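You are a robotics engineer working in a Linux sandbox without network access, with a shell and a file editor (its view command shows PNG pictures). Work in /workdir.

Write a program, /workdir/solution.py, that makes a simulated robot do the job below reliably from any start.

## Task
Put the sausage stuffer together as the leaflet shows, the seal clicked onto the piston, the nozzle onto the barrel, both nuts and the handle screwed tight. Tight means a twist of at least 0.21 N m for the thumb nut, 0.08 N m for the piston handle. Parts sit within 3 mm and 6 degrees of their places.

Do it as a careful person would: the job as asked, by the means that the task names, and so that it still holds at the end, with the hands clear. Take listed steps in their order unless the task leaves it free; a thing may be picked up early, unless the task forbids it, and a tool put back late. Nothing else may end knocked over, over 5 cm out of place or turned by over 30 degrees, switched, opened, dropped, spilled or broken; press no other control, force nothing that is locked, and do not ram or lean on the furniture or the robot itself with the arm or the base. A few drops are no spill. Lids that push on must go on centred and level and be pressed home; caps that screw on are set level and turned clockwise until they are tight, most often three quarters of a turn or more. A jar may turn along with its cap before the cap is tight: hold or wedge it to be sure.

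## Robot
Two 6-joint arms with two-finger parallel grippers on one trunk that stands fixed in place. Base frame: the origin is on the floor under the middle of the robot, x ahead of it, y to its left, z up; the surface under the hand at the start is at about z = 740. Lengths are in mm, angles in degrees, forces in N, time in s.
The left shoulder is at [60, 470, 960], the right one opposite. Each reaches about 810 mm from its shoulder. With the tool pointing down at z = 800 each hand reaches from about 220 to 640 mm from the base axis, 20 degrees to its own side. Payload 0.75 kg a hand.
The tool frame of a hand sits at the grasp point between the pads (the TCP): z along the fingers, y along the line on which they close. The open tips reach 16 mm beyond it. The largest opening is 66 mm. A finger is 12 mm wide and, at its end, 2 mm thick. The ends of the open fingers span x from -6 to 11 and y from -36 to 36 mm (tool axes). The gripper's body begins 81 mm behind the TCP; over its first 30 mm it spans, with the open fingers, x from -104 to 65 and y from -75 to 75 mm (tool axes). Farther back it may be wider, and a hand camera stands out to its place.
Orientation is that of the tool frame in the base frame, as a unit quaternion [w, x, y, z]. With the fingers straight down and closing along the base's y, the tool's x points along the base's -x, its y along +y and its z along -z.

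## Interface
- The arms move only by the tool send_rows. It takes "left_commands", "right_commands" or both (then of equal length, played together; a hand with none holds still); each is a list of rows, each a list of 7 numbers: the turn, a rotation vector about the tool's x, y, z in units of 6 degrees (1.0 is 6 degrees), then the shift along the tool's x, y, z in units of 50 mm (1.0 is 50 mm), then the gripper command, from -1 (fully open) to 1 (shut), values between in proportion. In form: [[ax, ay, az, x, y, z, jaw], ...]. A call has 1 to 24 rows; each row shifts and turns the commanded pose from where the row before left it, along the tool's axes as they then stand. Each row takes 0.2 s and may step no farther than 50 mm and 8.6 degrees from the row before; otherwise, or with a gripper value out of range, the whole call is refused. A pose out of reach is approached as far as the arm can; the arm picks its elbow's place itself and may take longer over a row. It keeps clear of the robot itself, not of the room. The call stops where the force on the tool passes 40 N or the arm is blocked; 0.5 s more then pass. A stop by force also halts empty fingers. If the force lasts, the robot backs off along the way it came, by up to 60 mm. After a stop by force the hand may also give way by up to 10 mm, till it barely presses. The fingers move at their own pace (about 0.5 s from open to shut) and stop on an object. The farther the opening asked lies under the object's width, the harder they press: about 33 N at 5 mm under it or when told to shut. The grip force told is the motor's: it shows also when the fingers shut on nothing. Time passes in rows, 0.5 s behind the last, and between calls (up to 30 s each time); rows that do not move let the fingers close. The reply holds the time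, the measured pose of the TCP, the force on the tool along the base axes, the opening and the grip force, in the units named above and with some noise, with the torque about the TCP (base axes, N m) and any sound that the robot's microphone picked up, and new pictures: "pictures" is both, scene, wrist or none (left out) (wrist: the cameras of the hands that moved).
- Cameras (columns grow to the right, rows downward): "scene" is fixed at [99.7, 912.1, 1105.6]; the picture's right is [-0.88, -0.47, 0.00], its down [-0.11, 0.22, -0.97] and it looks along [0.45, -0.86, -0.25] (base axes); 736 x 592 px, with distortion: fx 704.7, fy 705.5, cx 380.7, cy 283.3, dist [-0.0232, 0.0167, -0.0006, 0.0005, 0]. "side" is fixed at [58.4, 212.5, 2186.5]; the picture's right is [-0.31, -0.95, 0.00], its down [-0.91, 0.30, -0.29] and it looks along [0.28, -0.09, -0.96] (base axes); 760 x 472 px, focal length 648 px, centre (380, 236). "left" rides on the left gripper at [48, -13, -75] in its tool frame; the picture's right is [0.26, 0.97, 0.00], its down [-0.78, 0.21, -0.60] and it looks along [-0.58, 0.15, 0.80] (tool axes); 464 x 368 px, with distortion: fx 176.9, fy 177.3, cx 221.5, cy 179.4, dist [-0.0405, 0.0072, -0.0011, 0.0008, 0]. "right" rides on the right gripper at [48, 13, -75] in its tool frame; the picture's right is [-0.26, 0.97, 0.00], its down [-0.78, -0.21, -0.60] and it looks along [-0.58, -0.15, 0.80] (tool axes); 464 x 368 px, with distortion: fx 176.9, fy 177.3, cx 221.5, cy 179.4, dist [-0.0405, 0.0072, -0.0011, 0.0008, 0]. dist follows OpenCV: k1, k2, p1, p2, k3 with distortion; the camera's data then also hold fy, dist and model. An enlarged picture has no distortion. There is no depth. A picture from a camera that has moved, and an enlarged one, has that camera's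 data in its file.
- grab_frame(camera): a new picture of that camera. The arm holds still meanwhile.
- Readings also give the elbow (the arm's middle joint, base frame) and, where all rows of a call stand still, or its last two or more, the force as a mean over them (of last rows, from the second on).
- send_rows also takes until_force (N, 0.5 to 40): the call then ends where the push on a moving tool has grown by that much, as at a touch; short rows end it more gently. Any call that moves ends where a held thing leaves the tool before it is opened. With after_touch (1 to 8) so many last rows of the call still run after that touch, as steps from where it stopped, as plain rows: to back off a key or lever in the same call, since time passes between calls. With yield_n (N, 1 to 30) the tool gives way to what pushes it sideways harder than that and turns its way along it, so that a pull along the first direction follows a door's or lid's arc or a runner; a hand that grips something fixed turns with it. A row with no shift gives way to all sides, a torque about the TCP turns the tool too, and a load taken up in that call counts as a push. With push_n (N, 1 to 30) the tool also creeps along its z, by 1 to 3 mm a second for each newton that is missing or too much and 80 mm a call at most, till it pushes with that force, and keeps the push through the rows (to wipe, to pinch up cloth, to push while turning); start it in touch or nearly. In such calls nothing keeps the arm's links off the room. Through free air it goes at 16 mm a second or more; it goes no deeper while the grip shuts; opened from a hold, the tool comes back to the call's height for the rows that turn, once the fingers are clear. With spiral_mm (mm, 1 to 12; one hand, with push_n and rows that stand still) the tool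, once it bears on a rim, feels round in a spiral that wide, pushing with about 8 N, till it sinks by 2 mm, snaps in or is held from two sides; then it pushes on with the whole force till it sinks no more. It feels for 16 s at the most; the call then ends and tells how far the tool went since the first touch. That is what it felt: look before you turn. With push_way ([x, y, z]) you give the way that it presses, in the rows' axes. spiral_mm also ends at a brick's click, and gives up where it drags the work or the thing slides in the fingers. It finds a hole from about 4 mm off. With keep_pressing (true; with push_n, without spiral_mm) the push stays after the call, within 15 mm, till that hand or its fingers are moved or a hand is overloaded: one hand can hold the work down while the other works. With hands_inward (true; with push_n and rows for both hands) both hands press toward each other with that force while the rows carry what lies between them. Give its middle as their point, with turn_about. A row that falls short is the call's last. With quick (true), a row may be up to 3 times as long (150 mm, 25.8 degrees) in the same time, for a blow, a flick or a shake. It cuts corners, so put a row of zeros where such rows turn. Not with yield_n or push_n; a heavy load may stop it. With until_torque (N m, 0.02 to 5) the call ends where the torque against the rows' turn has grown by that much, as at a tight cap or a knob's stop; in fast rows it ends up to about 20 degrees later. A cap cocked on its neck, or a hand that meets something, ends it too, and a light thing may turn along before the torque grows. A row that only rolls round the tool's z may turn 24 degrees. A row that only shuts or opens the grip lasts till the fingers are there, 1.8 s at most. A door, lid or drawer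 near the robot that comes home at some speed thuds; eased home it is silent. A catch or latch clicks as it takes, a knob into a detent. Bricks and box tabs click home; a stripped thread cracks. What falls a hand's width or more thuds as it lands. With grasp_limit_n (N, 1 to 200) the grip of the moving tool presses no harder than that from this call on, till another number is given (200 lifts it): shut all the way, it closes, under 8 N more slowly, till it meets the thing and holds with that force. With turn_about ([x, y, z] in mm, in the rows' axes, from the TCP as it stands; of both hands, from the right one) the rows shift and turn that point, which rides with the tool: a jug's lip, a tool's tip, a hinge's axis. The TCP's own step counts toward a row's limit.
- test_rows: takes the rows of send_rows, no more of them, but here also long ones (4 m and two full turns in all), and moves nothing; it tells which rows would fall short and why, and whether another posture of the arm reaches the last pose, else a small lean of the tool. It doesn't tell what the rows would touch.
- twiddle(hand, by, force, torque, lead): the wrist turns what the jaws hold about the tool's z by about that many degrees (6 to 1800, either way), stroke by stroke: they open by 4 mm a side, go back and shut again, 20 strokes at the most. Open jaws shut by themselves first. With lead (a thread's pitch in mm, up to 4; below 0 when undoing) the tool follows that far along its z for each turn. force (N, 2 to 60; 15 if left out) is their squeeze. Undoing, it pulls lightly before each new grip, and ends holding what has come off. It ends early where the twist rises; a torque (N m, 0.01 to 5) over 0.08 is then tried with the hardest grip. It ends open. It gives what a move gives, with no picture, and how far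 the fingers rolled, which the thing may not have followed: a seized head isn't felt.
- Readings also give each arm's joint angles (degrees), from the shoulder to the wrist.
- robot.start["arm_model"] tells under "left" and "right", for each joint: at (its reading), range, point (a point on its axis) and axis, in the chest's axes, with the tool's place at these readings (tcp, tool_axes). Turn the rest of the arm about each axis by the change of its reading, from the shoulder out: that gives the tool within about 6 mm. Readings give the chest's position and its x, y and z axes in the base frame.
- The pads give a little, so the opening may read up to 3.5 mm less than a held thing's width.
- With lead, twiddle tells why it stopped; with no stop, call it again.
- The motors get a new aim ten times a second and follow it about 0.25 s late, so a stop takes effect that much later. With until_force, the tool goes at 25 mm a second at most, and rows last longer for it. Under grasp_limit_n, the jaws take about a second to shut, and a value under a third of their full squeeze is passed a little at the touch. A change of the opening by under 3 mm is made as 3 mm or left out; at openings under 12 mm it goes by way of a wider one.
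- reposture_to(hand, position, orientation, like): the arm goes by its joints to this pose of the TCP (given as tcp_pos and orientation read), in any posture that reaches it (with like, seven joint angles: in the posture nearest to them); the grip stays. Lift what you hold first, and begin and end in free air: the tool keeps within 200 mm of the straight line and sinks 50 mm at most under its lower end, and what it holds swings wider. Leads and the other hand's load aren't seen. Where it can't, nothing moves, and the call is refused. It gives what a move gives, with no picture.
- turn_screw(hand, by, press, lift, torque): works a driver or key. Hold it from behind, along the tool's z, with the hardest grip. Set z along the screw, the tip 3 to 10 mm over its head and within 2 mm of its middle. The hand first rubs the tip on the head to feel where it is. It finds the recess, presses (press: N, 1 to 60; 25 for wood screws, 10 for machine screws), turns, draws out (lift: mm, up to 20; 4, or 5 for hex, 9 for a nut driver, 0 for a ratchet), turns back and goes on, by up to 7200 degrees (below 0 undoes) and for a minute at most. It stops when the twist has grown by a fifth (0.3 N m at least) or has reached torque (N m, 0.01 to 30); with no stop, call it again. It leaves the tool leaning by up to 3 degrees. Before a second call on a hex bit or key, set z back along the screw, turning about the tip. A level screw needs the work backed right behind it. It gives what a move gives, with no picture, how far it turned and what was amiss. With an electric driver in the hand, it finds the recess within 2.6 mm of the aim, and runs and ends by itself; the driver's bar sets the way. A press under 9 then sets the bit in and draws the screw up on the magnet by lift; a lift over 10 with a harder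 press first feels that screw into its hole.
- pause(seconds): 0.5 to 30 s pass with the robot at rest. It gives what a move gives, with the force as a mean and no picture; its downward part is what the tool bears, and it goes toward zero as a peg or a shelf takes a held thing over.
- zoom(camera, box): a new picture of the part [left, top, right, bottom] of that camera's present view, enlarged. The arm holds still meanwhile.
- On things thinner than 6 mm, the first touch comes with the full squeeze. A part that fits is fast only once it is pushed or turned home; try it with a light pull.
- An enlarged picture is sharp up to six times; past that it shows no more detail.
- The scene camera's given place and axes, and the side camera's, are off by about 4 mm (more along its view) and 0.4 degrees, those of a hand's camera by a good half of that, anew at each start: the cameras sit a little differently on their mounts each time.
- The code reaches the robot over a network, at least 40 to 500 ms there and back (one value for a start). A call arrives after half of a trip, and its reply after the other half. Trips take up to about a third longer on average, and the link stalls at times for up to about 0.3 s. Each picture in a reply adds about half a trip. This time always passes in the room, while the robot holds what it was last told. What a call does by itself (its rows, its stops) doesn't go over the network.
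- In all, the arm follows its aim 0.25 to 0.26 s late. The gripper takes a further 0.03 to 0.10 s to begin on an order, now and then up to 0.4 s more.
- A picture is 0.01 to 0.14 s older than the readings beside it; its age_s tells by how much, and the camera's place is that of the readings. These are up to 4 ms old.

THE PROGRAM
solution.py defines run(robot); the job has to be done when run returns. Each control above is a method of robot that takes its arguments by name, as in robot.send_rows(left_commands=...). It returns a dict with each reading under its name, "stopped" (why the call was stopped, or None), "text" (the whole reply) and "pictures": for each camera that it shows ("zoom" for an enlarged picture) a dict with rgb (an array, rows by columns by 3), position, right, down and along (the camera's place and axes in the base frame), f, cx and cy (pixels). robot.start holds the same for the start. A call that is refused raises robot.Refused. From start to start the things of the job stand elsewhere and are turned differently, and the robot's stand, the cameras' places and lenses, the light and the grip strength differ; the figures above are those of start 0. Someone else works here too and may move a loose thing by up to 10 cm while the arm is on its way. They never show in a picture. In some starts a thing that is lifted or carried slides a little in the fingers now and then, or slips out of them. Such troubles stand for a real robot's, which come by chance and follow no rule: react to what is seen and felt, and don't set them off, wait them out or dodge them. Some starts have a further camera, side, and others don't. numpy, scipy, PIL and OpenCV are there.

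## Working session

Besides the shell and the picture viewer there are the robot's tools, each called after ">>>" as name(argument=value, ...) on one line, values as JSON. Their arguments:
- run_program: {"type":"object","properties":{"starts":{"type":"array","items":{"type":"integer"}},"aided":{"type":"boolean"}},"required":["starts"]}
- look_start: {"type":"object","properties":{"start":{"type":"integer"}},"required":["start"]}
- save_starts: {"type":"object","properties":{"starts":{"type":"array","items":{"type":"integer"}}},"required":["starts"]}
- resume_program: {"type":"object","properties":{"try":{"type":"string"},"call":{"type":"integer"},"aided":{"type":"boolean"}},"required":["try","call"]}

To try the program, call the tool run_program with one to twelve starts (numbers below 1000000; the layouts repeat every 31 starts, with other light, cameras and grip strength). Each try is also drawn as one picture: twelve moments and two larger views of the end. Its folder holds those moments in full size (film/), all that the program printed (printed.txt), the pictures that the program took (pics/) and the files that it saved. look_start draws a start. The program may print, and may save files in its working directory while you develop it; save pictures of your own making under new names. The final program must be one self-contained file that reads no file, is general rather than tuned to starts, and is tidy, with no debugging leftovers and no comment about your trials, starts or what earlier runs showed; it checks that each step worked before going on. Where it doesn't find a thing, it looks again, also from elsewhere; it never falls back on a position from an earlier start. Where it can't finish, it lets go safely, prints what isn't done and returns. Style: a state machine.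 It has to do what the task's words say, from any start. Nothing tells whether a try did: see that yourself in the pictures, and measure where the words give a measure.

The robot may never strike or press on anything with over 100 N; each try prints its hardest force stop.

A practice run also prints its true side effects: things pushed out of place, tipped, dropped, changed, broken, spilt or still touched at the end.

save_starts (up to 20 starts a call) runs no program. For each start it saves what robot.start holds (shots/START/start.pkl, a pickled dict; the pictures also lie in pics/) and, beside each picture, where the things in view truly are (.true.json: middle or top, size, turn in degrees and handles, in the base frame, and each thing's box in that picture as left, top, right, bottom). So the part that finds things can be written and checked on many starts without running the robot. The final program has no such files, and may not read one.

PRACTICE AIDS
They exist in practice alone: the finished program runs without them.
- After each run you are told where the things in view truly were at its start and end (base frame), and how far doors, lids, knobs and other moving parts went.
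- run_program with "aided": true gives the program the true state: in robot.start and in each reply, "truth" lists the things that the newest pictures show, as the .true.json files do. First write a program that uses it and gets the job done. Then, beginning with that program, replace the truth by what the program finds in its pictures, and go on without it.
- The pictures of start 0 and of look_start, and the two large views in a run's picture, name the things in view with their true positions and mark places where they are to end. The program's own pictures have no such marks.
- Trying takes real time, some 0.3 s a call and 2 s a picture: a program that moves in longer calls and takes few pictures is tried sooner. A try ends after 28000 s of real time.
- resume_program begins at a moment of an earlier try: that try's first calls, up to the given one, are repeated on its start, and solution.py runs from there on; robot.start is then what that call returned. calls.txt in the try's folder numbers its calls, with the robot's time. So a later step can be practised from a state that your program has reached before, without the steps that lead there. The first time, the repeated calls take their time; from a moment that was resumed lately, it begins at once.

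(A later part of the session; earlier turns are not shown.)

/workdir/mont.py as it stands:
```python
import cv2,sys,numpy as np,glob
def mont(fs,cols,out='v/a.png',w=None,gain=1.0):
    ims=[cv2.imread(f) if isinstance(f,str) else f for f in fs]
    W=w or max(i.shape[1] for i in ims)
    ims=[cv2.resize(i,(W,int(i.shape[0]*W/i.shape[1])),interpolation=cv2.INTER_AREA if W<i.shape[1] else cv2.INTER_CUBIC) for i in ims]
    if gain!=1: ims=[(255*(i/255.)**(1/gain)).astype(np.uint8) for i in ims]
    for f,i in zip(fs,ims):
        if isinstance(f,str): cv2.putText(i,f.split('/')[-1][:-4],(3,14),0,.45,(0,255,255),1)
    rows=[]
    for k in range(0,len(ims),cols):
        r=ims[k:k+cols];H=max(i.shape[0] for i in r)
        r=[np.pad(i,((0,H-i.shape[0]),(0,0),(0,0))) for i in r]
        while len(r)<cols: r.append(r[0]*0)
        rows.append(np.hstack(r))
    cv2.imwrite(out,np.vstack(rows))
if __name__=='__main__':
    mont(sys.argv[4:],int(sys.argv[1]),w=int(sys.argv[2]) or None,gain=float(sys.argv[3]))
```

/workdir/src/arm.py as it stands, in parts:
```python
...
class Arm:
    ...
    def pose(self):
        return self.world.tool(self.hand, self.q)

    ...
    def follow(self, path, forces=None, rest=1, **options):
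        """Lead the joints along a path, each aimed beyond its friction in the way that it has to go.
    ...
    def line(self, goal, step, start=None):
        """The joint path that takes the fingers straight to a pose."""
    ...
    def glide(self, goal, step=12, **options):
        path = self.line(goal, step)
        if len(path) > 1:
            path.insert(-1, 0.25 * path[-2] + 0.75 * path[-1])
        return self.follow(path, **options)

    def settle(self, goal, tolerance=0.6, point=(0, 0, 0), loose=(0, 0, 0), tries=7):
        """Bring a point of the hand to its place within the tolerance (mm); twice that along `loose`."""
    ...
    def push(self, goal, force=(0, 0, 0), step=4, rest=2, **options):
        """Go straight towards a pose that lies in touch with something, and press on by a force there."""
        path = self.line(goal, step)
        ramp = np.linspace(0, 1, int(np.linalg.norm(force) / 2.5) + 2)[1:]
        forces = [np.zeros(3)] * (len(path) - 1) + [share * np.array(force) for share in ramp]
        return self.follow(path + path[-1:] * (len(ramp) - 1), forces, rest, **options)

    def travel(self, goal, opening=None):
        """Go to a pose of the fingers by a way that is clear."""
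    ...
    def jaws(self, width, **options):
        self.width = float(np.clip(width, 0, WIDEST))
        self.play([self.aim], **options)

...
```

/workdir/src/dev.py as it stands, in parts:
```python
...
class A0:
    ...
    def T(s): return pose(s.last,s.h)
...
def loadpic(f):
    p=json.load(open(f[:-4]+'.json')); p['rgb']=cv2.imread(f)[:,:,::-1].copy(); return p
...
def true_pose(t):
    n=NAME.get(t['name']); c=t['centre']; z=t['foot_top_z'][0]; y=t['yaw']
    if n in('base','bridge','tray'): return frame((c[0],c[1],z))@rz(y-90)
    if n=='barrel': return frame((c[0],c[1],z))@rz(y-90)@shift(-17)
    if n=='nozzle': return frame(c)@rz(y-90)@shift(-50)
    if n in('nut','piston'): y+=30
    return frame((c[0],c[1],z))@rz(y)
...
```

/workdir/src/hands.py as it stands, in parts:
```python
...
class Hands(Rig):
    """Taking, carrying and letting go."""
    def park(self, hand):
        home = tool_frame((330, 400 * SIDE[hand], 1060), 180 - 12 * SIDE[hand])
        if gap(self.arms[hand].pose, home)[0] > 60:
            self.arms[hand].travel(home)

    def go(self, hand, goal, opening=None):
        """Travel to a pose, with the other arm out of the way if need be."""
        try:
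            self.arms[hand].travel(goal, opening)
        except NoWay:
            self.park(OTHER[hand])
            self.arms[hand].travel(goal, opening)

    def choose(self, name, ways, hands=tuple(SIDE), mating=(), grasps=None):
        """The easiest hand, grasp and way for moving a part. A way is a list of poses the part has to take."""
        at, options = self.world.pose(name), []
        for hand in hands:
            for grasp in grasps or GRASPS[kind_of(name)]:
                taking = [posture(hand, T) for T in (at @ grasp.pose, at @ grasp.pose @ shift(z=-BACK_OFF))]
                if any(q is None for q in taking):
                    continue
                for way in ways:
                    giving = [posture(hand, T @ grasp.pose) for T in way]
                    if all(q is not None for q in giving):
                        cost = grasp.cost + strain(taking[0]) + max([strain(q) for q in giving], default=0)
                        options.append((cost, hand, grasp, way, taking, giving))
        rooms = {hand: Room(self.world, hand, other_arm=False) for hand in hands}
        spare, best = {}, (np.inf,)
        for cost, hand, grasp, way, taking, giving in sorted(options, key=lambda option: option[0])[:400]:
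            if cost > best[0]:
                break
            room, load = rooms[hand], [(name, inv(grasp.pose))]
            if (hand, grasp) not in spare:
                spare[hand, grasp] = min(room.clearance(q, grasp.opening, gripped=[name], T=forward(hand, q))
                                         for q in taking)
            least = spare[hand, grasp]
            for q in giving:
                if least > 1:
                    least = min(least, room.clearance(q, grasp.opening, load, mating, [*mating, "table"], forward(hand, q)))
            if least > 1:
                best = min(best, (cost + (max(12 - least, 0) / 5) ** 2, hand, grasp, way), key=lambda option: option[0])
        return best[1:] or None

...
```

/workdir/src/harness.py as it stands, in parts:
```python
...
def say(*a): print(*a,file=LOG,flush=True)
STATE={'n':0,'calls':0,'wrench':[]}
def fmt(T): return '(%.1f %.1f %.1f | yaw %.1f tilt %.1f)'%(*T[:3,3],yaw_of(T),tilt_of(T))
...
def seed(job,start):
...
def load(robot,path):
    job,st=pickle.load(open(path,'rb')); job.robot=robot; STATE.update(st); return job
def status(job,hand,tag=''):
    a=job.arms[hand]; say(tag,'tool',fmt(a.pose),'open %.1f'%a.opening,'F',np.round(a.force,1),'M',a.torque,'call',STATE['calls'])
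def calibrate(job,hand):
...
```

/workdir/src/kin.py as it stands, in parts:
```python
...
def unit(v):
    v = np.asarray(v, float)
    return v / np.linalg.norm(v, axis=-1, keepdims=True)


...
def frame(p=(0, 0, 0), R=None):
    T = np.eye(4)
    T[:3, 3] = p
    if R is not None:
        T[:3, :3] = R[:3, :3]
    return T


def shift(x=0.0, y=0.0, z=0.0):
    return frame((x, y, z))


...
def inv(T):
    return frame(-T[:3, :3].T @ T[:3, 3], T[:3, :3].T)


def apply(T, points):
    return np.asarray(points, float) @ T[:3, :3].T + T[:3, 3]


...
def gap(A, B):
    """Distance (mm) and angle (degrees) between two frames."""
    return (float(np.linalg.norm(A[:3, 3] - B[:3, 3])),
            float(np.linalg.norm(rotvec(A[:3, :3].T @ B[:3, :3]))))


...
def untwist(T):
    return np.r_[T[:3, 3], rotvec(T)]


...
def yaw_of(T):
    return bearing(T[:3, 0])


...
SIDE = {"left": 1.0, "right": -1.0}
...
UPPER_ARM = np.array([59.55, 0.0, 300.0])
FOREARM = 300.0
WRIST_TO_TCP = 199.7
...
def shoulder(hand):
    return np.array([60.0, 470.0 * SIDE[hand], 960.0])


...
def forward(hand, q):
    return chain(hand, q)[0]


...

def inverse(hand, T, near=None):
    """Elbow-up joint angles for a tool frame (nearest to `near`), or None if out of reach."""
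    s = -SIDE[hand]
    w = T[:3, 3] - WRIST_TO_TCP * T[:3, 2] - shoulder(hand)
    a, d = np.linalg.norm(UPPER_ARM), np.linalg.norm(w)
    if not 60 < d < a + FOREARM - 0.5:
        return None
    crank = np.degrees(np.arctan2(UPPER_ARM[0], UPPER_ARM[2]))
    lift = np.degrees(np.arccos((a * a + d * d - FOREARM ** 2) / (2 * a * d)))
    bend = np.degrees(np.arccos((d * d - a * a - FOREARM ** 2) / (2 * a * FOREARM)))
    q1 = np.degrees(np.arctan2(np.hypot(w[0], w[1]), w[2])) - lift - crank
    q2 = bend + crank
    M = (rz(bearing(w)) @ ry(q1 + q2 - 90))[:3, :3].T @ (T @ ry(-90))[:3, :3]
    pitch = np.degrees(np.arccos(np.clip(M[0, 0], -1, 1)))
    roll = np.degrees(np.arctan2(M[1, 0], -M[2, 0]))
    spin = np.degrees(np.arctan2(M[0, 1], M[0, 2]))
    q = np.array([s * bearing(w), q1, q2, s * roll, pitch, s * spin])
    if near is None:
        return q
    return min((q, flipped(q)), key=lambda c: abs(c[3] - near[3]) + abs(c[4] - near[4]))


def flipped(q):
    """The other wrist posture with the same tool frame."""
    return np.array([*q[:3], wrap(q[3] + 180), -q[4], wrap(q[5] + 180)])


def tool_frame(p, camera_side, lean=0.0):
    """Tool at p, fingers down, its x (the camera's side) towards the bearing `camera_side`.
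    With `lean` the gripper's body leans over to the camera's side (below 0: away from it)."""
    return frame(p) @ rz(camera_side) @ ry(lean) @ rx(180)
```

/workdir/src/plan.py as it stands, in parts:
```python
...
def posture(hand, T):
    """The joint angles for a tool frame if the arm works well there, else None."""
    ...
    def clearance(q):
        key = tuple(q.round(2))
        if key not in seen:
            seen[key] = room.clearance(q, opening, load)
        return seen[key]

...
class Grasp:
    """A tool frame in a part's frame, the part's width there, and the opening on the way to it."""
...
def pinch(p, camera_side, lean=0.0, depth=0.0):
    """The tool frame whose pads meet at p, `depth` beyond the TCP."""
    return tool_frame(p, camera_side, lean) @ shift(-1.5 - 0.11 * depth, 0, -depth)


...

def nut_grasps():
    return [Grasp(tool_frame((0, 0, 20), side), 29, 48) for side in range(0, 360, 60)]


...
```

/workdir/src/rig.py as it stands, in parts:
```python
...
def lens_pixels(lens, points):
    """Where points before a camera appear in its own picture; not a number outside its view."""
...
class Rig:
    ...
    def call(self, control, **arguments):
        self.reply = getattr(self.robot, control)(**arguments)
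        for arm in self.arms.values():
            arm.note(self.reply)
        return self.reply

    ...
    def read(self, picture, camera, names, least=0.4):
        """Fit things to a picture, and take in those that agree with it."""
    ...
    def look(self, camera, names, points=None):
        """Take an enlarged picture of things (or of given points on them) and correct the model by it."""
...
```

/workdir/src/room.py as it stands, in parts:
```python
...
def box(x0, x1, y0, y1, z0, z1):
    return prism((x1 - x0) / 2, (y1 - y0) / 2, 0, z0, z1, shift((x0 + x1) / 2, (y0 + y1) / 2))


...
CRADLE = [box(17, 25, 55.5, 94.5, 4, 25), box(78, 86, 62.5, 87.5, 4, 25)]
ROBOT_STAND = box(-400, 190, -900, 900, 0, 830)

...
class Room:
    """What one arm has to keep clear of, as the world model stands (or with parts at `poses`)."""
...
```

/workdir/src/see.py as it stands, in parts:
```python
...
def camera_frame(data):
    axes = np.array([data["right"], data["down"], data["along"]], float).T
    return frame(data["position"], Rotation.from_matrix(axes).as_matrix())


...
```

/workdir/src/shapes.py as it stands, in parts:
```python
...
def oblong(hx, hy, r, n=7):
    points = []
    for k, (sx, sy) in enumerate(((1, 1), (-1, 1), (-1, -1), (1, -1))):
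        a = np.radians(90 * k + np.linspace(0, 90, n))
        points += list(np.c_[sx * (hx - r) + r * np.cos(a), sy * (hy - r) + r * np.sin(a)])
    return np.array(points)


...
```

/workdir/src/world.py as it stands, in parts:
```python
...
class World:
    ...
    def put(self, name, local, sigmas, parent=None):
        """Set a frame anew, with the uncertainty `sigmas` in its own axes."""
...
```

```bash
cd /workdir; cat > t12.py <<'E'
import sys; sys.path.insert(0,'/workdir/src')
import os; os.makedirs('/tmp/off',exist_ok=True); os.chdir('/tmp/off')
from harness import *
job,st=pickle.load(open('/workdir/runs/031_start55/state_nut1.pkl','rb')); W=job.world
at=W.pose('handle'); B=W.pose('piston'); room=Room(W,'right',other_arm=False); print(fmt(at),fmt(B))
for g in GRASPS['handle']:
    q=posture('right',at@g.pose); print(inverse('right',at@g.pose),q is not None and room.clearance(q,46,gripped=['handle'],T=at@g.pose))
for h in SIDE:
  for z in (175,184,190,200,210): print(h,z,inverse(h,tool_frame(apply(B,(0,0,z+25)),180)))
E
python t12.py
```

```text
(227.0 -392.0 744.0 | yaw -105.0 tilt 0.0) (363.0 11.0 762.4 | yaw -65.9 tilt 0.1)
[ 25.04   5.53 155.78   0.    18.69 -49.96] -27.193603515625
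[ 25.04   5.53 155.78  -0.    18.69 130.04] -28.1903076171875
left 175 [56.6  43.92 40.87 -0.   95.21 56.6 ]
left 184 [56.6  44.3  38.44 -0.   97.26 56.6 ]
left 190 [56.6  44.65 36.63 -0.   98.72 56.6 ]
left 200 [ 56.61  45.46  33.19  -0.   101.35  56.61]
left 210 [ 56.61  46.68  28.93  -0.   104.39  56.61]
right 175 [ 57.83  53.84  22.05   0.   104.11  57.83]
right 184 None
right 190 None
right 200 None
right 210 None
```

```bash
cd /workdir; cat > t12.py <<'E'
import sys; sys.path.insert(0,'/workdir/src')
from dev import *
from hands import *
L=pickle.load(open('layouts.pkl','rb'))
for n in range(31):
    l=L[n]; g=lambda k:[t['centre'] for t in l.get(k,[])]
    sh=[t['centre'][0] for k in l if 'shaker' in k for t in l[k]]
    tr=sorted([t for t in l['parts tray'] if t['centre'][0]<560],key=lambda t:-t['centre'][1])
    b=true_pose(l['stuffer base'][0])
    c=[apply(true_pose(t),np.c_[oblong(160,140,20),np.zeros(28)]) for t in tr]
    print(n,'edge',int(min(sh)-450) if sh else None,'traymin',[int(x[:,0].min()) for x in c],'gap',int(c[-1][:,1].max()),int(c[0][:,1].min()),'base',b[:2,3].astype(int),int(yaw_of(b)),'handle',[tuple(map(int,x[:2])) for x in g('piston handle')],'nuts',[tuple(map(int,x[:2])) for x in g('thumb nut')],'bar',[tuple(map(int,x[:2])) for x in g('stuffer barrel')],'pis',[tuple(map(int,x[:2])) for x in g('stuffer piston')])
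E
python t12.py; ls shots/24 shots/24/pics; python mont.py 2 736 1.3 shots/24/pics/*scene.png shots/24/pics/*right.png
```

```text
0 edge 245 traymin [303, 257] gap -183 193 base [444  -3] 11 handle [(302, -153)] nuts [(444, 362), (316, -336)] bar [(538, 398)] pis [(511, -388)]
1 edge None traymin [261, 260] gap -173 165 base [452  14] 23 handle [(346, -382)] nuts [(295, 340), (372, -300)] bar [(491, 368)] pis [(538, -381)]
2 edge 145 traymin [175, 158] gap -248 165 base [434 -30] -168 handle [(299, -187)] nuts [(235, 353), (245, -439)] bar [(403, 366)] pis [(404, -450)]
3 edge None traymin [303, 259] gap -372 -9 base [ 501 -191] -170 handle [(321, -440)] nuts [(358, 250), (348, -338)] bar [(538, 195)] pis [(508, -588)]
4 edge 245 traymin [258, 278] gap -179 174 base [515  10] -180 handle [(293, -130)] nuts [(340, 322), (510, -197)] bar [(505, 384)] pis [(495, -401)]
5 edge None traymin [273, 279] gap -161 184 base [507  -9] -165 handle [(308, -297)] nuts [(513, 277), (375, -348)] bar [(499, 391)] pis [(529, -419)]
6 edge 145 traymin [156, 164] gap -281 31 base [414 -97] 100 handle [(238, -337)] nuts [(253, 199), (246, -473)] bar [(397, 238)] pis [(402, -499)]
7 edge None traymin [283, 267] gap -174 171 base [440  -4] -21 handle [(316, -198)] nuts [(331, 405), (327, -430)] bar [(514, 374)] pis [(513, -374)]
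8 edge 245 traymin [307, 264] gap -226 155 base [524 -51] 157 handle [(413, -289)] nuts [(555, 285), (318, -326)] bar [(532, 359)] pis [(311, -457)]
9 edge 195 traymin [233, 228] gap -125 217 base [447  64] -140 handle [(260, -213)] nuts [(532, 301), (272, -374)] bar [(472, 423)] pis [(472, -312)]
10 edge 195 traymin [263, 205] gap -151 256 base [379  87] -76 handle [(268, -190)] nuts [(379, 479), (293, -321)] bar [(491, 458)] pis [(431, -382)]
11 edge 195 traymin [226, 219] gap -158 255 base [391  51] 49 handle [(243, -308)] nuts [(270, 406), (302, -346)] bar [(453, 466)] pis [(474, -361)]
12 edge 195 traymin [212, 238] gap -133 237 base [420  57] 80 handle [(284, -267)] nuts [(254, 475), (326, -182)] bar [(460, 447)] pis [(463, -317)]
13 edge 245 traymin [279, 285] gap -272 63 base [459 -98] 178 handle [(309, -251)] nuts [(392, 251), (300, -527)] bar [(510, 293)] pis [(518, -435)]
14 edge 195 traymin [246, 208] gap -206 146 base [437 -32] 158 handle [(270, -272)] nuts [(278, 337), (305, -398)] bar [(473, 348)] pis [(478, -413)]
15 edge None traymin [291, 255] gap -200 169 base [519  16] 7 handle [(350, -330)] nuts [(394, 383), (291, -427)] bar [(516, 373)] pis [(512, -404)]
16 edge None traymin [340, 309] gap -142 218 base [518  74] 20 handle [(359, -325)] nuts [(378, 404), (366, -75)] bar [(570, 421)] pis [(556, -350)]
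17 edge 145 traymin [207, 166] gap -162 189 base [425  28] -28 handle [(236, -219)] nuts [(227, 338), (251, -350)] bar [(437, 392)] pis [(399, -386)]
18 edge 245 traymin [266, 282] gap -77 265 base [486 154] 84 handle [(332, -130)] nuts [(468, 363), (412, -45)] bar [(510, 474)] pis [(514, -293)]
19 edge 245 traymin [260, 262] gap -66 266 base [456 110] -88 handle [(370, -26)] nuts [(530, 329), (351, -185)] bar [(486, 470)] pis [(532, -273)]
20 edge None traymin [209, 249] gap -133 240 base [514  10] 160 handle [(318, -345)] nuts [(462, 354), (343, -103)] bar [(470, 455)] pis [(482, -349)]
21 edge 145 traymin [188, 210] gap -290 72 base [ 399 -129] 70 handle [(271, -385)] nuts [(285, 337), (244, -489)] bar [(421, 277)] pis [(422, -494)]
22 edge 145 traymin [159, 180] gap -111 255 base [409 128] -119 handle [(436, -51)] nuts [(304, 408), (264, -332)] bar [(408, 465)] pis [(416, -289)]
23 edge 245 traymin [260, 271] gap -143 164 base [438  17] 47 handle [(302, -183)] nuts [(307, 397), (313, -330)] bar [(516, 376)] pis [(524, -344)]
24 edge 145 traymin [203, 175] gap -193 214 base [362  10] -142 handle [(227, -392)] nuts [(315, 447), (410, -148)] bar [(433, 417)] pis [(427, -395)]
25 edge 145 traymin [189, 184] gap -272 60 base [364 -71] 96 handle [(283, -478)] nuts [(310, 325), (301, -261)] bar [(417, 270)] pis [(428, -506)]
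26 edge 195 traymin [225, 218] gap -291 85 base [ 460 -103] -143 handle [(315, -423)] nuts [(366, 216), (301, -229)] bar [(452, 299)] pis [(459, -469)]
27 edge 145 traymin [182, 162] gap -295 21 base [ 396 -147] -123 handle [(262, -417)] nuts [(266, 224), (271, -566)] bar [(412, 224)] pis [(429, -534)]
28 edge 245 traymin [276, 298] gap -78 303 base [430  83] 66 handle [(351, -133)] nuts [(301, 416), (327, -245)] bar [(511, 509)] pis [(537, -298)]
29 edge None traymin [335, 322] gap -334 -28 base [ 510 -179] 11 handle [(324, -344)] nuts [(384, 264), (377, -484)] bar [(558, 172)] pis [(587, -505)]
30 edge 195 traymin [232, 223] gap -47 348 base [441 105] -88 handle [(246, -243)] nuts [(540, 500), (406, -77)] bar [(463, 575)] pis [(450, -257)]
shots/24:
pics
start.pkl

shots/24/pics:
000_left.json
000_left.png
000_left.true.json
000_right.json
000_right.png
000_right.true.json
000_scene.json
000_scene.png
000_scene.true.json
000_side.json
000_side.png
000_side.true.json
```

View /workdir/v/a.png

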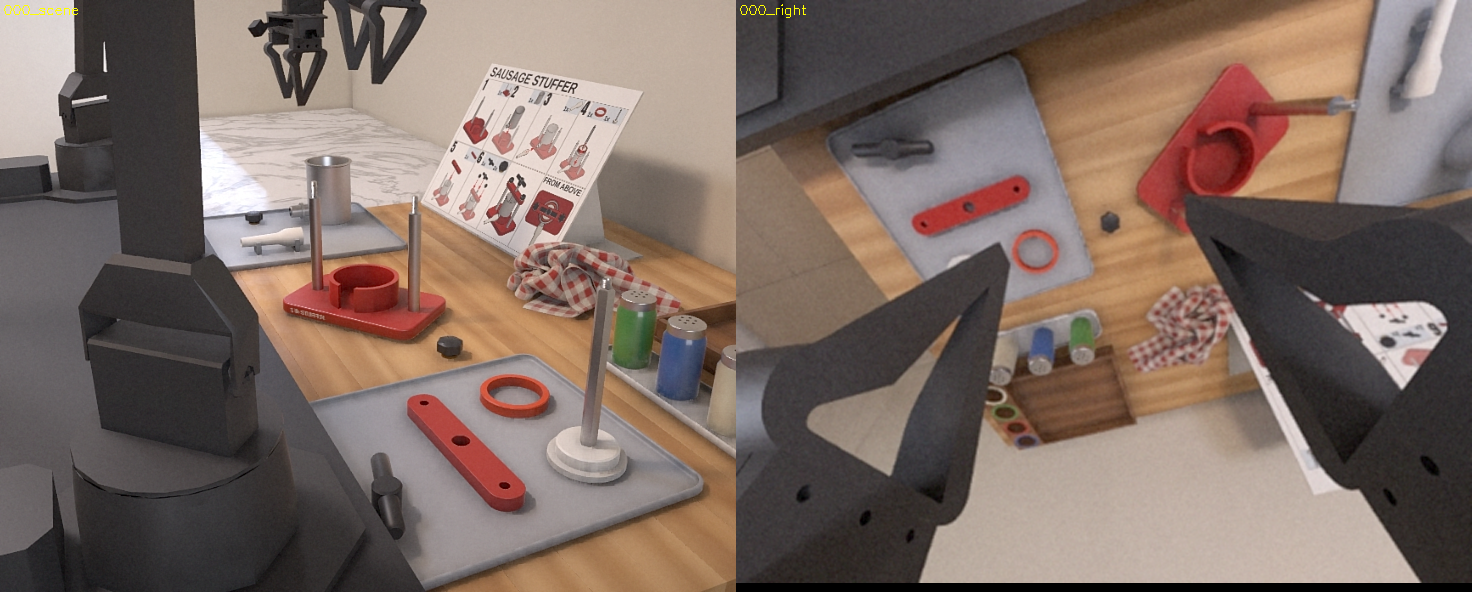

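```bash
cd /workdir; cat > t12.py <<'E'
import sys; sys.path.insert(0,'/workdir/src')
from dev import *
from hands import *
ims=[]
for n,c in ((24,'scene'),(24,'right'),(0,'scene'),(0,'right')):
    p=loadpic(f'shots/{n}/pics/000_{c}.png'); T=inv(camera_frame(p)); p['size']=np.array(p['rgb'].shape[1::-1]); s=736/p['size'][0]
    im=cv2.resize((255*(p['rgb'][:,:,::-1]/255.)**.55).astype(np.uint8),None,fx=s,fy=s)
    for (x,z),col in (((190,830),(0,255,0)),((190,800),(0,0,255)),((170,830),(255,255,0))):
        uv=lens_pixels(p,apply(T,[(x,y,z) for y in range(-700,700,25)]))
        for u in uv[~np.isnan(uv[:,0])]: cv2.circle(im,tuple(int(v*s) for v in u),1,col,-1)
    ims.append(im); print(p['position'])
from mont import mont
mont(ims,2,w=700)
E
python t12.py
```

```text
[28.2, -873.9, 1164.2]
[261.1, -160.3, 1160.3]
[99.7, 912.1, 1105.6]
[280.7, -117.7, 1079.0]
```

View /workdir/v/a.png

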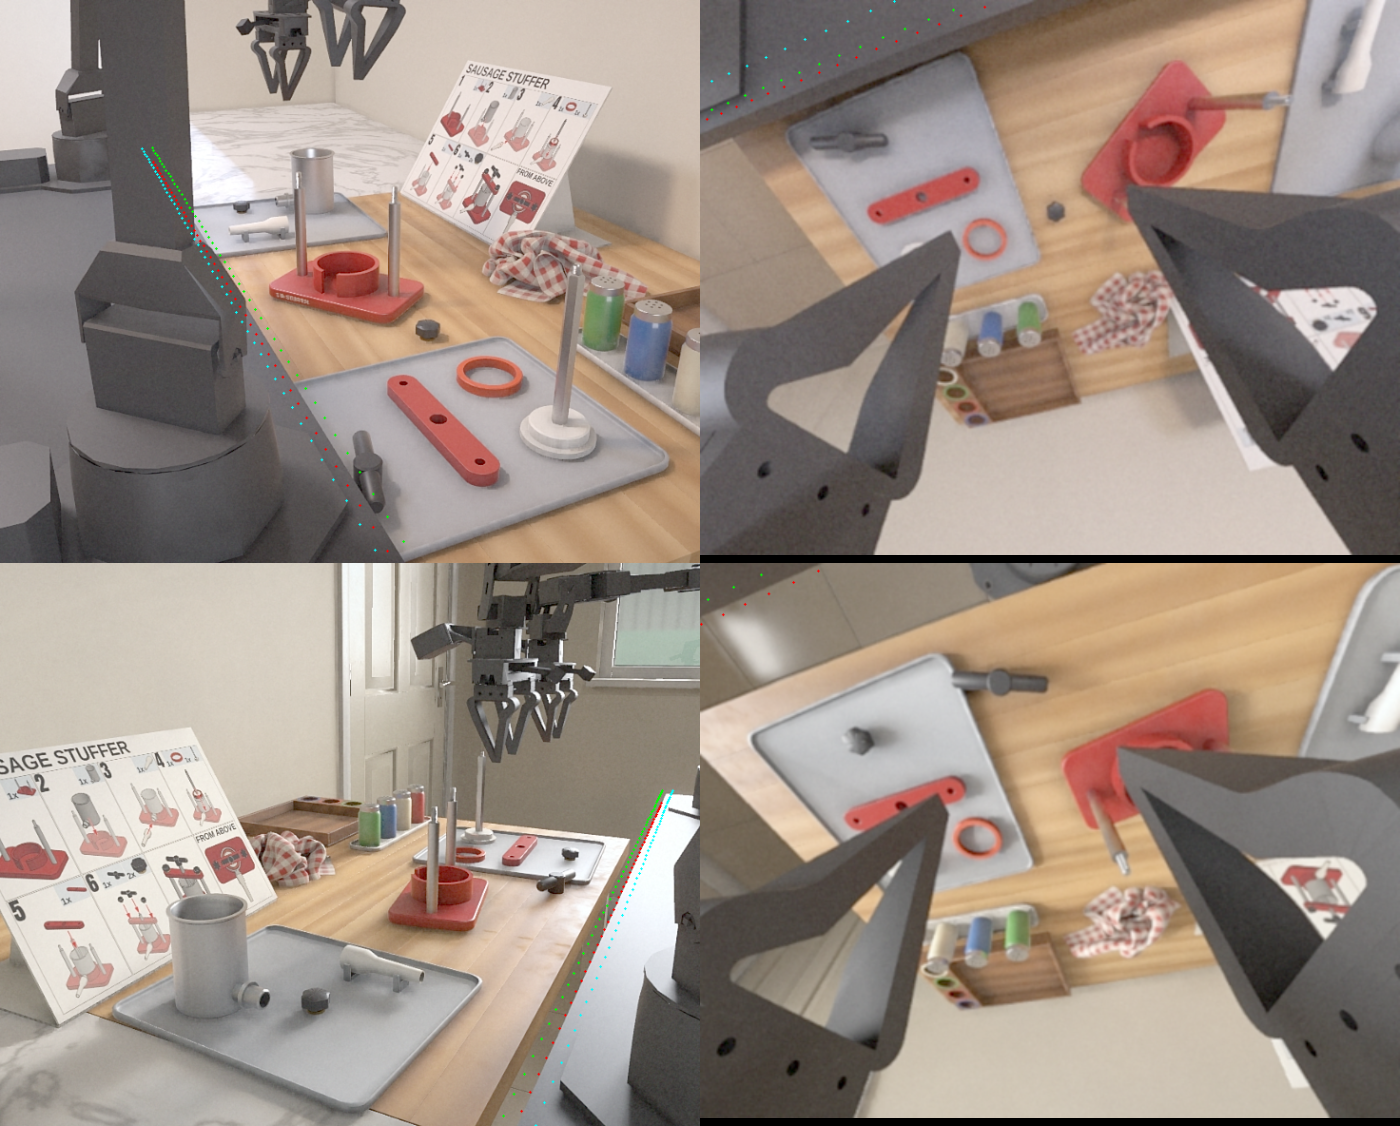

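```bash
cd /workdir; ls shots/*/pics/000_side.png | wc -l; cat > t12.py <<'E'
import sys; sys.path.insert(0,'/workdir/src')
from dev import *
from hands import *
import os
ims=[]
for n in (0,24,2,6):
  for c in ('side',):
    if not os.path.exists(f'shots/{n}/pics/000_{c}.png'): continue
    p=loadpic(f'shots/{n}/pics/000_{c}.png'); T=inv(camera_frame(p)); p['size']=np.array(p['rgb'].shape[1::-1]); s=1000/p['size'][0]
    im=cv2.resize((255*(p['rgb'][:,:,::-1]/255.)**.55).astype(np.uint8),None,fx=s,fy=s)
    for (x,z),col in (((190,830),(0,255,0)),((170,830),(255,255,0))):
        uv=lens_pixels(p,apply(T,[(x,y,z) for y in range(-700,700,50)]))
        for u in uv[~np.isnan(uv[:,0])]: cv2.circle(im,tuple(int(v*s) for v in u),1,col,-1)
    ims.append(im); print(n,p['position'])
from mont import mont
mont(ims[:2],1,w=1000)
E
python t12.py
```

```text
31
0 [58.4, 212.5, 2186.5]
24 [585.7, 10.6, 1878.3]
2 [-182.7, 73.8, 2125.4]
6 [104.1, -159.5, 1872.1]
```

View /workdir/v/a.png

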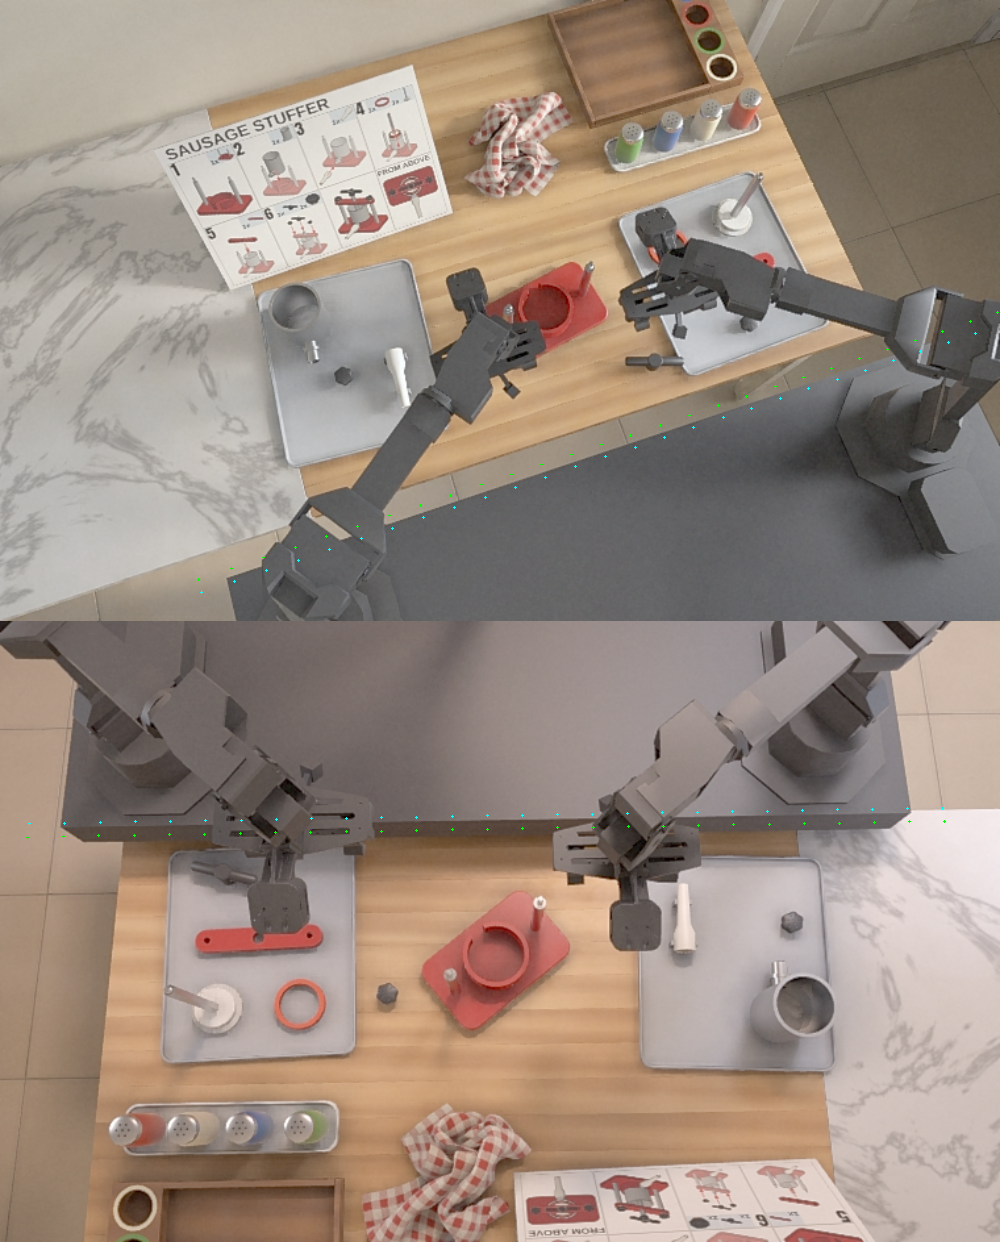

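```bash
cd /workdir; python - <<'E'
s=open('src/plan.py').read()
s=s.replace("""def nut_grasps():""","""def post_grasps(y):
    return [Grasp(pinch((0, y, 64), side, lean, 6), 16, 34) for side in range(0, 360, 15) for lean in (55, 68, -50)]


def nut_grasps():""")
open('src/plan.py','w').write(s)
s=open('src/room.py').read()
s=s.replace("ROBOT_STAND = box(-400, 190, -900, 900, 0, 830)","ROBOT_STAND = box(-400, 180, -630, 630, 0, 830)")
open('src/room.py','w').write(s)
s=open('src/hands.py').read()
s=s.replace("room.clearance(q, grasp.opening, gripped=[name], T=forward(hand, q))","room.clearance(q, grasp.opening, T=forward(hand, q))")
open('src/hands.py','w').write(s)
E
cat > solution.py <<'E'
import sys; sys.path.insert(0,'/workdir/src')
from harness import *
def run(robot):
    job=Hands(robot); W=job.world; seed(job,robot.start)
    a=job.arms['right']
    a.travel(tool_frame((330,-250,950),180))
    def test(T,w):
        rows=[];cur=a.aim
        for G in (frame(T[:3,3]+[0,0,180],T),T):
            d=untwist(inv(cur)@G); rows.append([*map(float,d[3:]/6),*map(float,d[:3]/50),1-2*w/66]); cur=G
        return robot.test_rows(right_commands=rows)['text']
    for w in (66,30):
      a.jaws(w)
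      for y in (-250,-392):
        for side in (180,90,0):
            for x in range(290,190,-8):
                t=test(tool_frame((x,y,765),side),w)
                if 'short' in t and 'no row' not in t.lower() or 'robot' in t: break
            say(w,y,side,x,t[:230].replace('\n',' / '))
    job.park('right'); calibrate(job,'left'); job.park('left'); calibrate(job,'right'); job.look('scene',['base'])
    for y,move in ((75,(-90,0,0)),(-75,(-90,-40,0)),(75,(40,-30,0))):
        hand,grasp,_=job.choose('base',[[]],grasps=post_grasps(y)); a=job.arms[hand]; job.park(OTHER[hand])
        say('DRAG',hand,fmt(grasp.pose))
        B=W.pose('base'); job.go(hand,B@grasp.pose@shift(z=-45),grasp.opening); job.look(hand,['base'])
        B=W.pose('base'); a.glide(B@grasp.pose); a.settle(B@grasp.pose,1.2); a.jaws(0); a.jaws(0); status(job,hand,'gripped')
        T0=a.pose; move=np.array(move,float); d=unit(move)
        path=a.line(frame(move)@T0,6); a.follow(path[:1]*3+path,[4*d,8*d,11*d]+[13*d]*len(path)); status(job,hand,'dragged')
        a.push(a.pose); status(job,hand,'eased'); went=a.pose[:3,3]-T0[:3,3]; a.jaws(34); a.glide(a.pose@shift(z=-45))
        r=job.call('grab_frame',camera='scene'); t=true_pose(STATE['truth']['stuffer base'])
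        say('went',went,'from',fmt(B),'to',fmt(t),'post',apply(t,(0,y,0))-apply(B,(0,y,0)))
        W.put('base',t,(2,2,.2,.2,.2,2)); job.look(hand,['base'])
E
```

```text
(no output)
```

>>> run_program(starts=[35], aided=true)

```text
start 35: the program crashed; ended at 73 s after 121 calls; force stops 0; side effects: none; picture: runs/032_start35/film.png
truly, at the start (base frame, mm): stuffer base middle [515.0, 10.0, 826.0], turned -90.0 degrees; stuffer barrel middle [505.0, 384.0, 799.0], turned -98.0 degrees; stuffer piston middle [495.0, -401.0, 836.0], turned -90.0 degrees; guide bridge middle [338.0, -357.0, 751.0], turned -105.0 degrees; sausage nozzle middle [366.0, 267.0, 764.0], turned -98.0 degrees; piston seal middle [527.0, -264.0, 750.0], turned -91.0 degrees; thumb nut middle [340.0, 322.0, 754.0], turned 103.0 degrees; thumb nut middle [510.0, -197.0, 754.0], turned 172.0 degrees; piston handle middle [293.0, -130.0, 755.0], turned 118.0 degrees; parts tray middle [434.0, 333.0, 752.0], turned -98.0 degrees; parts tray middle [441.0, -322.0, 745.0], turned -91.0 degrees
truly, at the end (base frame, mm): stuffer base middle [464.0, -2.0, 826.0], turned -121.0 degrees; stuffer barrel middle [505.0, 384.0, 799.0], turned -98.0 degrees; stuffer piston middle [495.0, -401.0, 836.0], turned -90.0 degrees; guide bridge middle [338.0, -357.0, 751.0], turned -105.0 degrees; sausage nozzle middle [366.0, 267.0, 764.0], turned -98.0 degrees; piston seal middle [527.0, -264.0, 750.0], turned -91.0 degrees; thumb nut middle [340.0, 322.0, 754.0], turned 103.0 degrees; thumb nut middle [510.0, -197.0, 754.0], turned 172.0 degrees; piston handle middle [293.0, -130.0, 755.0], turned 118.0 degrees; parts tray middle [441.0, -322.0, 745.0], turned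 -91.0 degrees; oregano shaker middle [695.0, -251.0, 786.0], turned -90.0 degrees; checked napkin middle [761.0, -49.0, 764.0], its own corners [[666.0, -63.0, 741.0], [717.0, 34.0, 740.0], [800.0, 21.0, 741.0], [788.0, -180.0, 743.0]], 24% lying open; parts tray middle [434.0, 333.0, 752.0], turned -98.0 degrees; fennel shaker middle [695.0, -327.0, 786.0], turned -90.0 degrees; parts tray middle [695.0, -365.0, 745.0], turned -90.0 degrees; parmesan shaker middle [695.0, -403.0, 786.0], turned -90.0 degrees
Traceback (most recent call last):
  File "solution.py", line 29, in run
    r=job.call('grab_frame',camera='scene'); t=true_pose(STATE['truth']['stuffer base'])
  File "/workdir/src/harness.py", line 28, in _call
    r=_o(self,control,**k); STATE['calls']+=1
  File "/workdir/src/rig.py", line 35, in call
    arm.note(self.reply)
    ~~~~~~~~^^^^^^^^^^^^
  File "/workdir/src/arm.py", line 42, in note
    angles = np.delete(reply[hand + "_joint angles"], 2)
                       ~~~~~^^^^^^^^^^^^^^^^^^^^^^^^
KeyError: 'left_joint angles'
```

```bash
cd /workdir; grep -v '  pic' runs/032_start35/log.txt | cut -c1-300
```

```text
66 -250 180 202 right hand would fall short: row 2 (row 2: the arm would meet the robot's body; short by 21.0 mm and 0.0 degrees; no clear posture reaches the last pose from here; it does with the tool turned by [-11.0, 11.0, 0.0] degrees about t
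66 -250 90 234 right hand would fall short: row 2 (row 2: the arm would meet the robot's body; short by 14.0 mm and 0.0 degrees; no clear posture reaches the last pose from here; it does with the tool turned by [0.0, 15.0, 0.0] degrees about the
66 -250 0 290 right hand would fall short: row 1, 2 (row 1: joint 6 at its end (1 is at the shoulder); short by 12.0 mm and 46.0 degrees; another posture of the arm reaches the last pose)
66 -392 180 202 right hand would fall short: row 2 (row 2: the arm would meet the robot's body; short by 25.0 mm and 0.0 degrees; no clear posture reaches the last pose from here; it does with the tool turned by [-11.0, 11.0, 0.0] degrees about t
66 -392 90 234 right hand would fall short: row 2 (row 2: the arm would meet the robot's body; short by 17.0 mm and 0.0 degrees; no clear posture reaches the last pose from here; it does with the tool turned by [0.0, 15.0, 0.0] degrees about the
66 -392 0 290 right hand would fall short: row 1, 2 (row 1: joint 6 at its end (1 is at the shoulder); short by 20.0 mm and 26.0 degrees; another posture of the arm reaches the last pose)
30 -250 180 202 right hand would fall short: row 2 (row 2: the arm would meet the robot's body; short by 21.0 mm and 0.0 degrees; no clear posture reaches the last pose from here; it does with the tool turned by [-11.0, 11.0, 0.0] degrees about t
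30 -250 90 210 right hand would fall short: row 2 (row 2: the arm would meet the robot's body; short by 37.0 mm and 0.0 degrees; no clear posture reaches the last pose from here; it does with the tool turned by [0.0, 15.0, 0.0] degrees about the
30 -250 0 290 right hand would fall short: row 1, 2 (row 1: joint 6 at its end (1 is at the shoulder); short by 12.0 mm and 46.0 degrees; another posture of the arm reaches the last pose)
30 -392 180 202 right hand would fall short: row 2 (row 2: the arm would meet the robot's body; short by 25.0 mm and 0.0 degrees; no clear posture reaches the last pose from here; it does with the tool turned by [-11.0, 11.0, 0.0] degrees about t
30 -392 90 226 right hand would fall short: row 2 (row 2: the arm would meet the robot's body; short by 33.0 mm and 0.0 degrees; no clear posture reaches the last pose from here; it does with the tool turned by [0.0, 15.0, 0.0] degrees about the
30 -392 0 290 right hand would fall short: row 1, 2 (row 1: joint 6 at its end (1 is at the shoulder); short by 20.0 mm and 26.0 degrees; another posture of the arm reaches the last pose)
skip 55
skip 10
left errors [ 0.17 -0.16 -0.01 -0.7   0.39  1.67] doubt [0.83 0.44 1.37 0.21 0.2  0.2 ]
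skip 55
right errors [ 0.68 -0.22  0.51 -0.43 -2.86 -1.2 ] doubt [0.63 0.47 1.31 0.21 0.2  0.21]
DRAG right (-1.5 80.8 66.2 | yaw -75.0 tilt 130.0)
gripped tool (518.6 -70.3 806.0 | yaw 104.8 tilt 129.7) open 15.6 F [-4.6 -2.1  1.1] M [ 0.01 -0.15 -0.2 ] call 28
dragged tool (428.6 -74.9 806.3 | yaw 104.1 tilt 129.6) open 15.8 F [15.4  2.8  0.1] M [-0.01 -0.31 -0.23] call 29
eased tool (428.3 -73.9 805.9 | yaw 104.3 tilt 129.5) open 15.8 F [ 4.9  3.4 -0.1] M [-0.02  0.01 -0.01] call 30
```

```bash
cd /workdir; cp -r src src_old; python - <<'E'
s=open('src/kin.py').read()
a=s.index('def inverse(hand'); b=s.index('def flipped')
s=s[:a]+'''def inverses(hand, T):
    """Elbow-up joint angles for an array of tool frames; not a number where out of reach."""
    w = T[..., :3, 3] - WRIST_TO_TCP * T[..., :3, 2] - shoulder(hand)
    a, d = np.linalg.norm(UPPER_ARM), np.linalg.norm(w, axis=-1)
    d = np.where((d > 60) & (d < a + FOREARM - 0.5), d, np.nan)
    crank = math.atan2(UPPER_ARM[0], UPPER_ARM[2])
    waist = np.arctan2(w[..., 1], w[..., 0])
    upper = np.arccos(w[..., 2] / d) - np.arccos((a * a + d * d - FOREARM ** 2) / (2 * a * d)) - crank
    elbow = np.arccos((d * d - a * a - FOREARM ** 2) / (2 * a * FOREARM)) + crank
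    x, y, z = T[..., 0, :3], T[..., 1, :3], T[..., 2, :3]
    c, s, dip = np.cos(waist)[..., None], np.sin(waist)[..., None], (upper + elbow)[..., None]
    outward, across = c * x + s * y, c * y - s * x
    along, normal = np.sin(dip) * outward + np.cos(dip) * z, np.sin(dip) * z - np.cos(dip) * outward
    roll, pitch = np.arctan2(across[..., 2], -normal[..., 2]), np.arccos(np.clip(along[..., 2], -1, 1))
    spin, sign = np.arctan2(along[..., 1], -along[..., 0]), -SIDE[hand]
    return np.degrees(np.stack([sign * waist, upper, elbow, sign * roll, pitch, sign * spin], -1))


def inverse(hand, T, near=None):
    """The joint angles for a tool frame (nearest to `near`), or None if it is out of reach."""
    q = inverses(hand, T)
    if np.isnan(q).any():
        return None
    if near is None:
        return q
    return min((q, flipped(q)), key=lambda c: abs(c[3] - near[3]) + abs(c[4] - near[4]))


'''+s[b:]
open('src/kin.py','w').write(s)
E
cat > t12.py <<'E'
import sys,time; sys.path.insert(0,'/workdir/src')
from kin import *
r=np.random.default_rng(0); worst=0
for h in SIDE:
  for k in range(500):
    q=r.uniform([-70,-60,20,-150,10,-170],[120,60,160,150,118,170]); T=forward(h,q)
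    w=T[:3,3]-WRIST_TO_TCP*T[:3,2]-shoulder(h)
    p=inverse(h,T,q); worst=max(worst,gap(forward(h,p),T)[0],gap(forward(h,p),T)[1])
print(worst); t=time.time()
for k in range(1000): inverse(h,T,q)
print(time.time()-t)
E
python t12.py
```

```text
9.49294668107795e-12
0.037119150161743164
```

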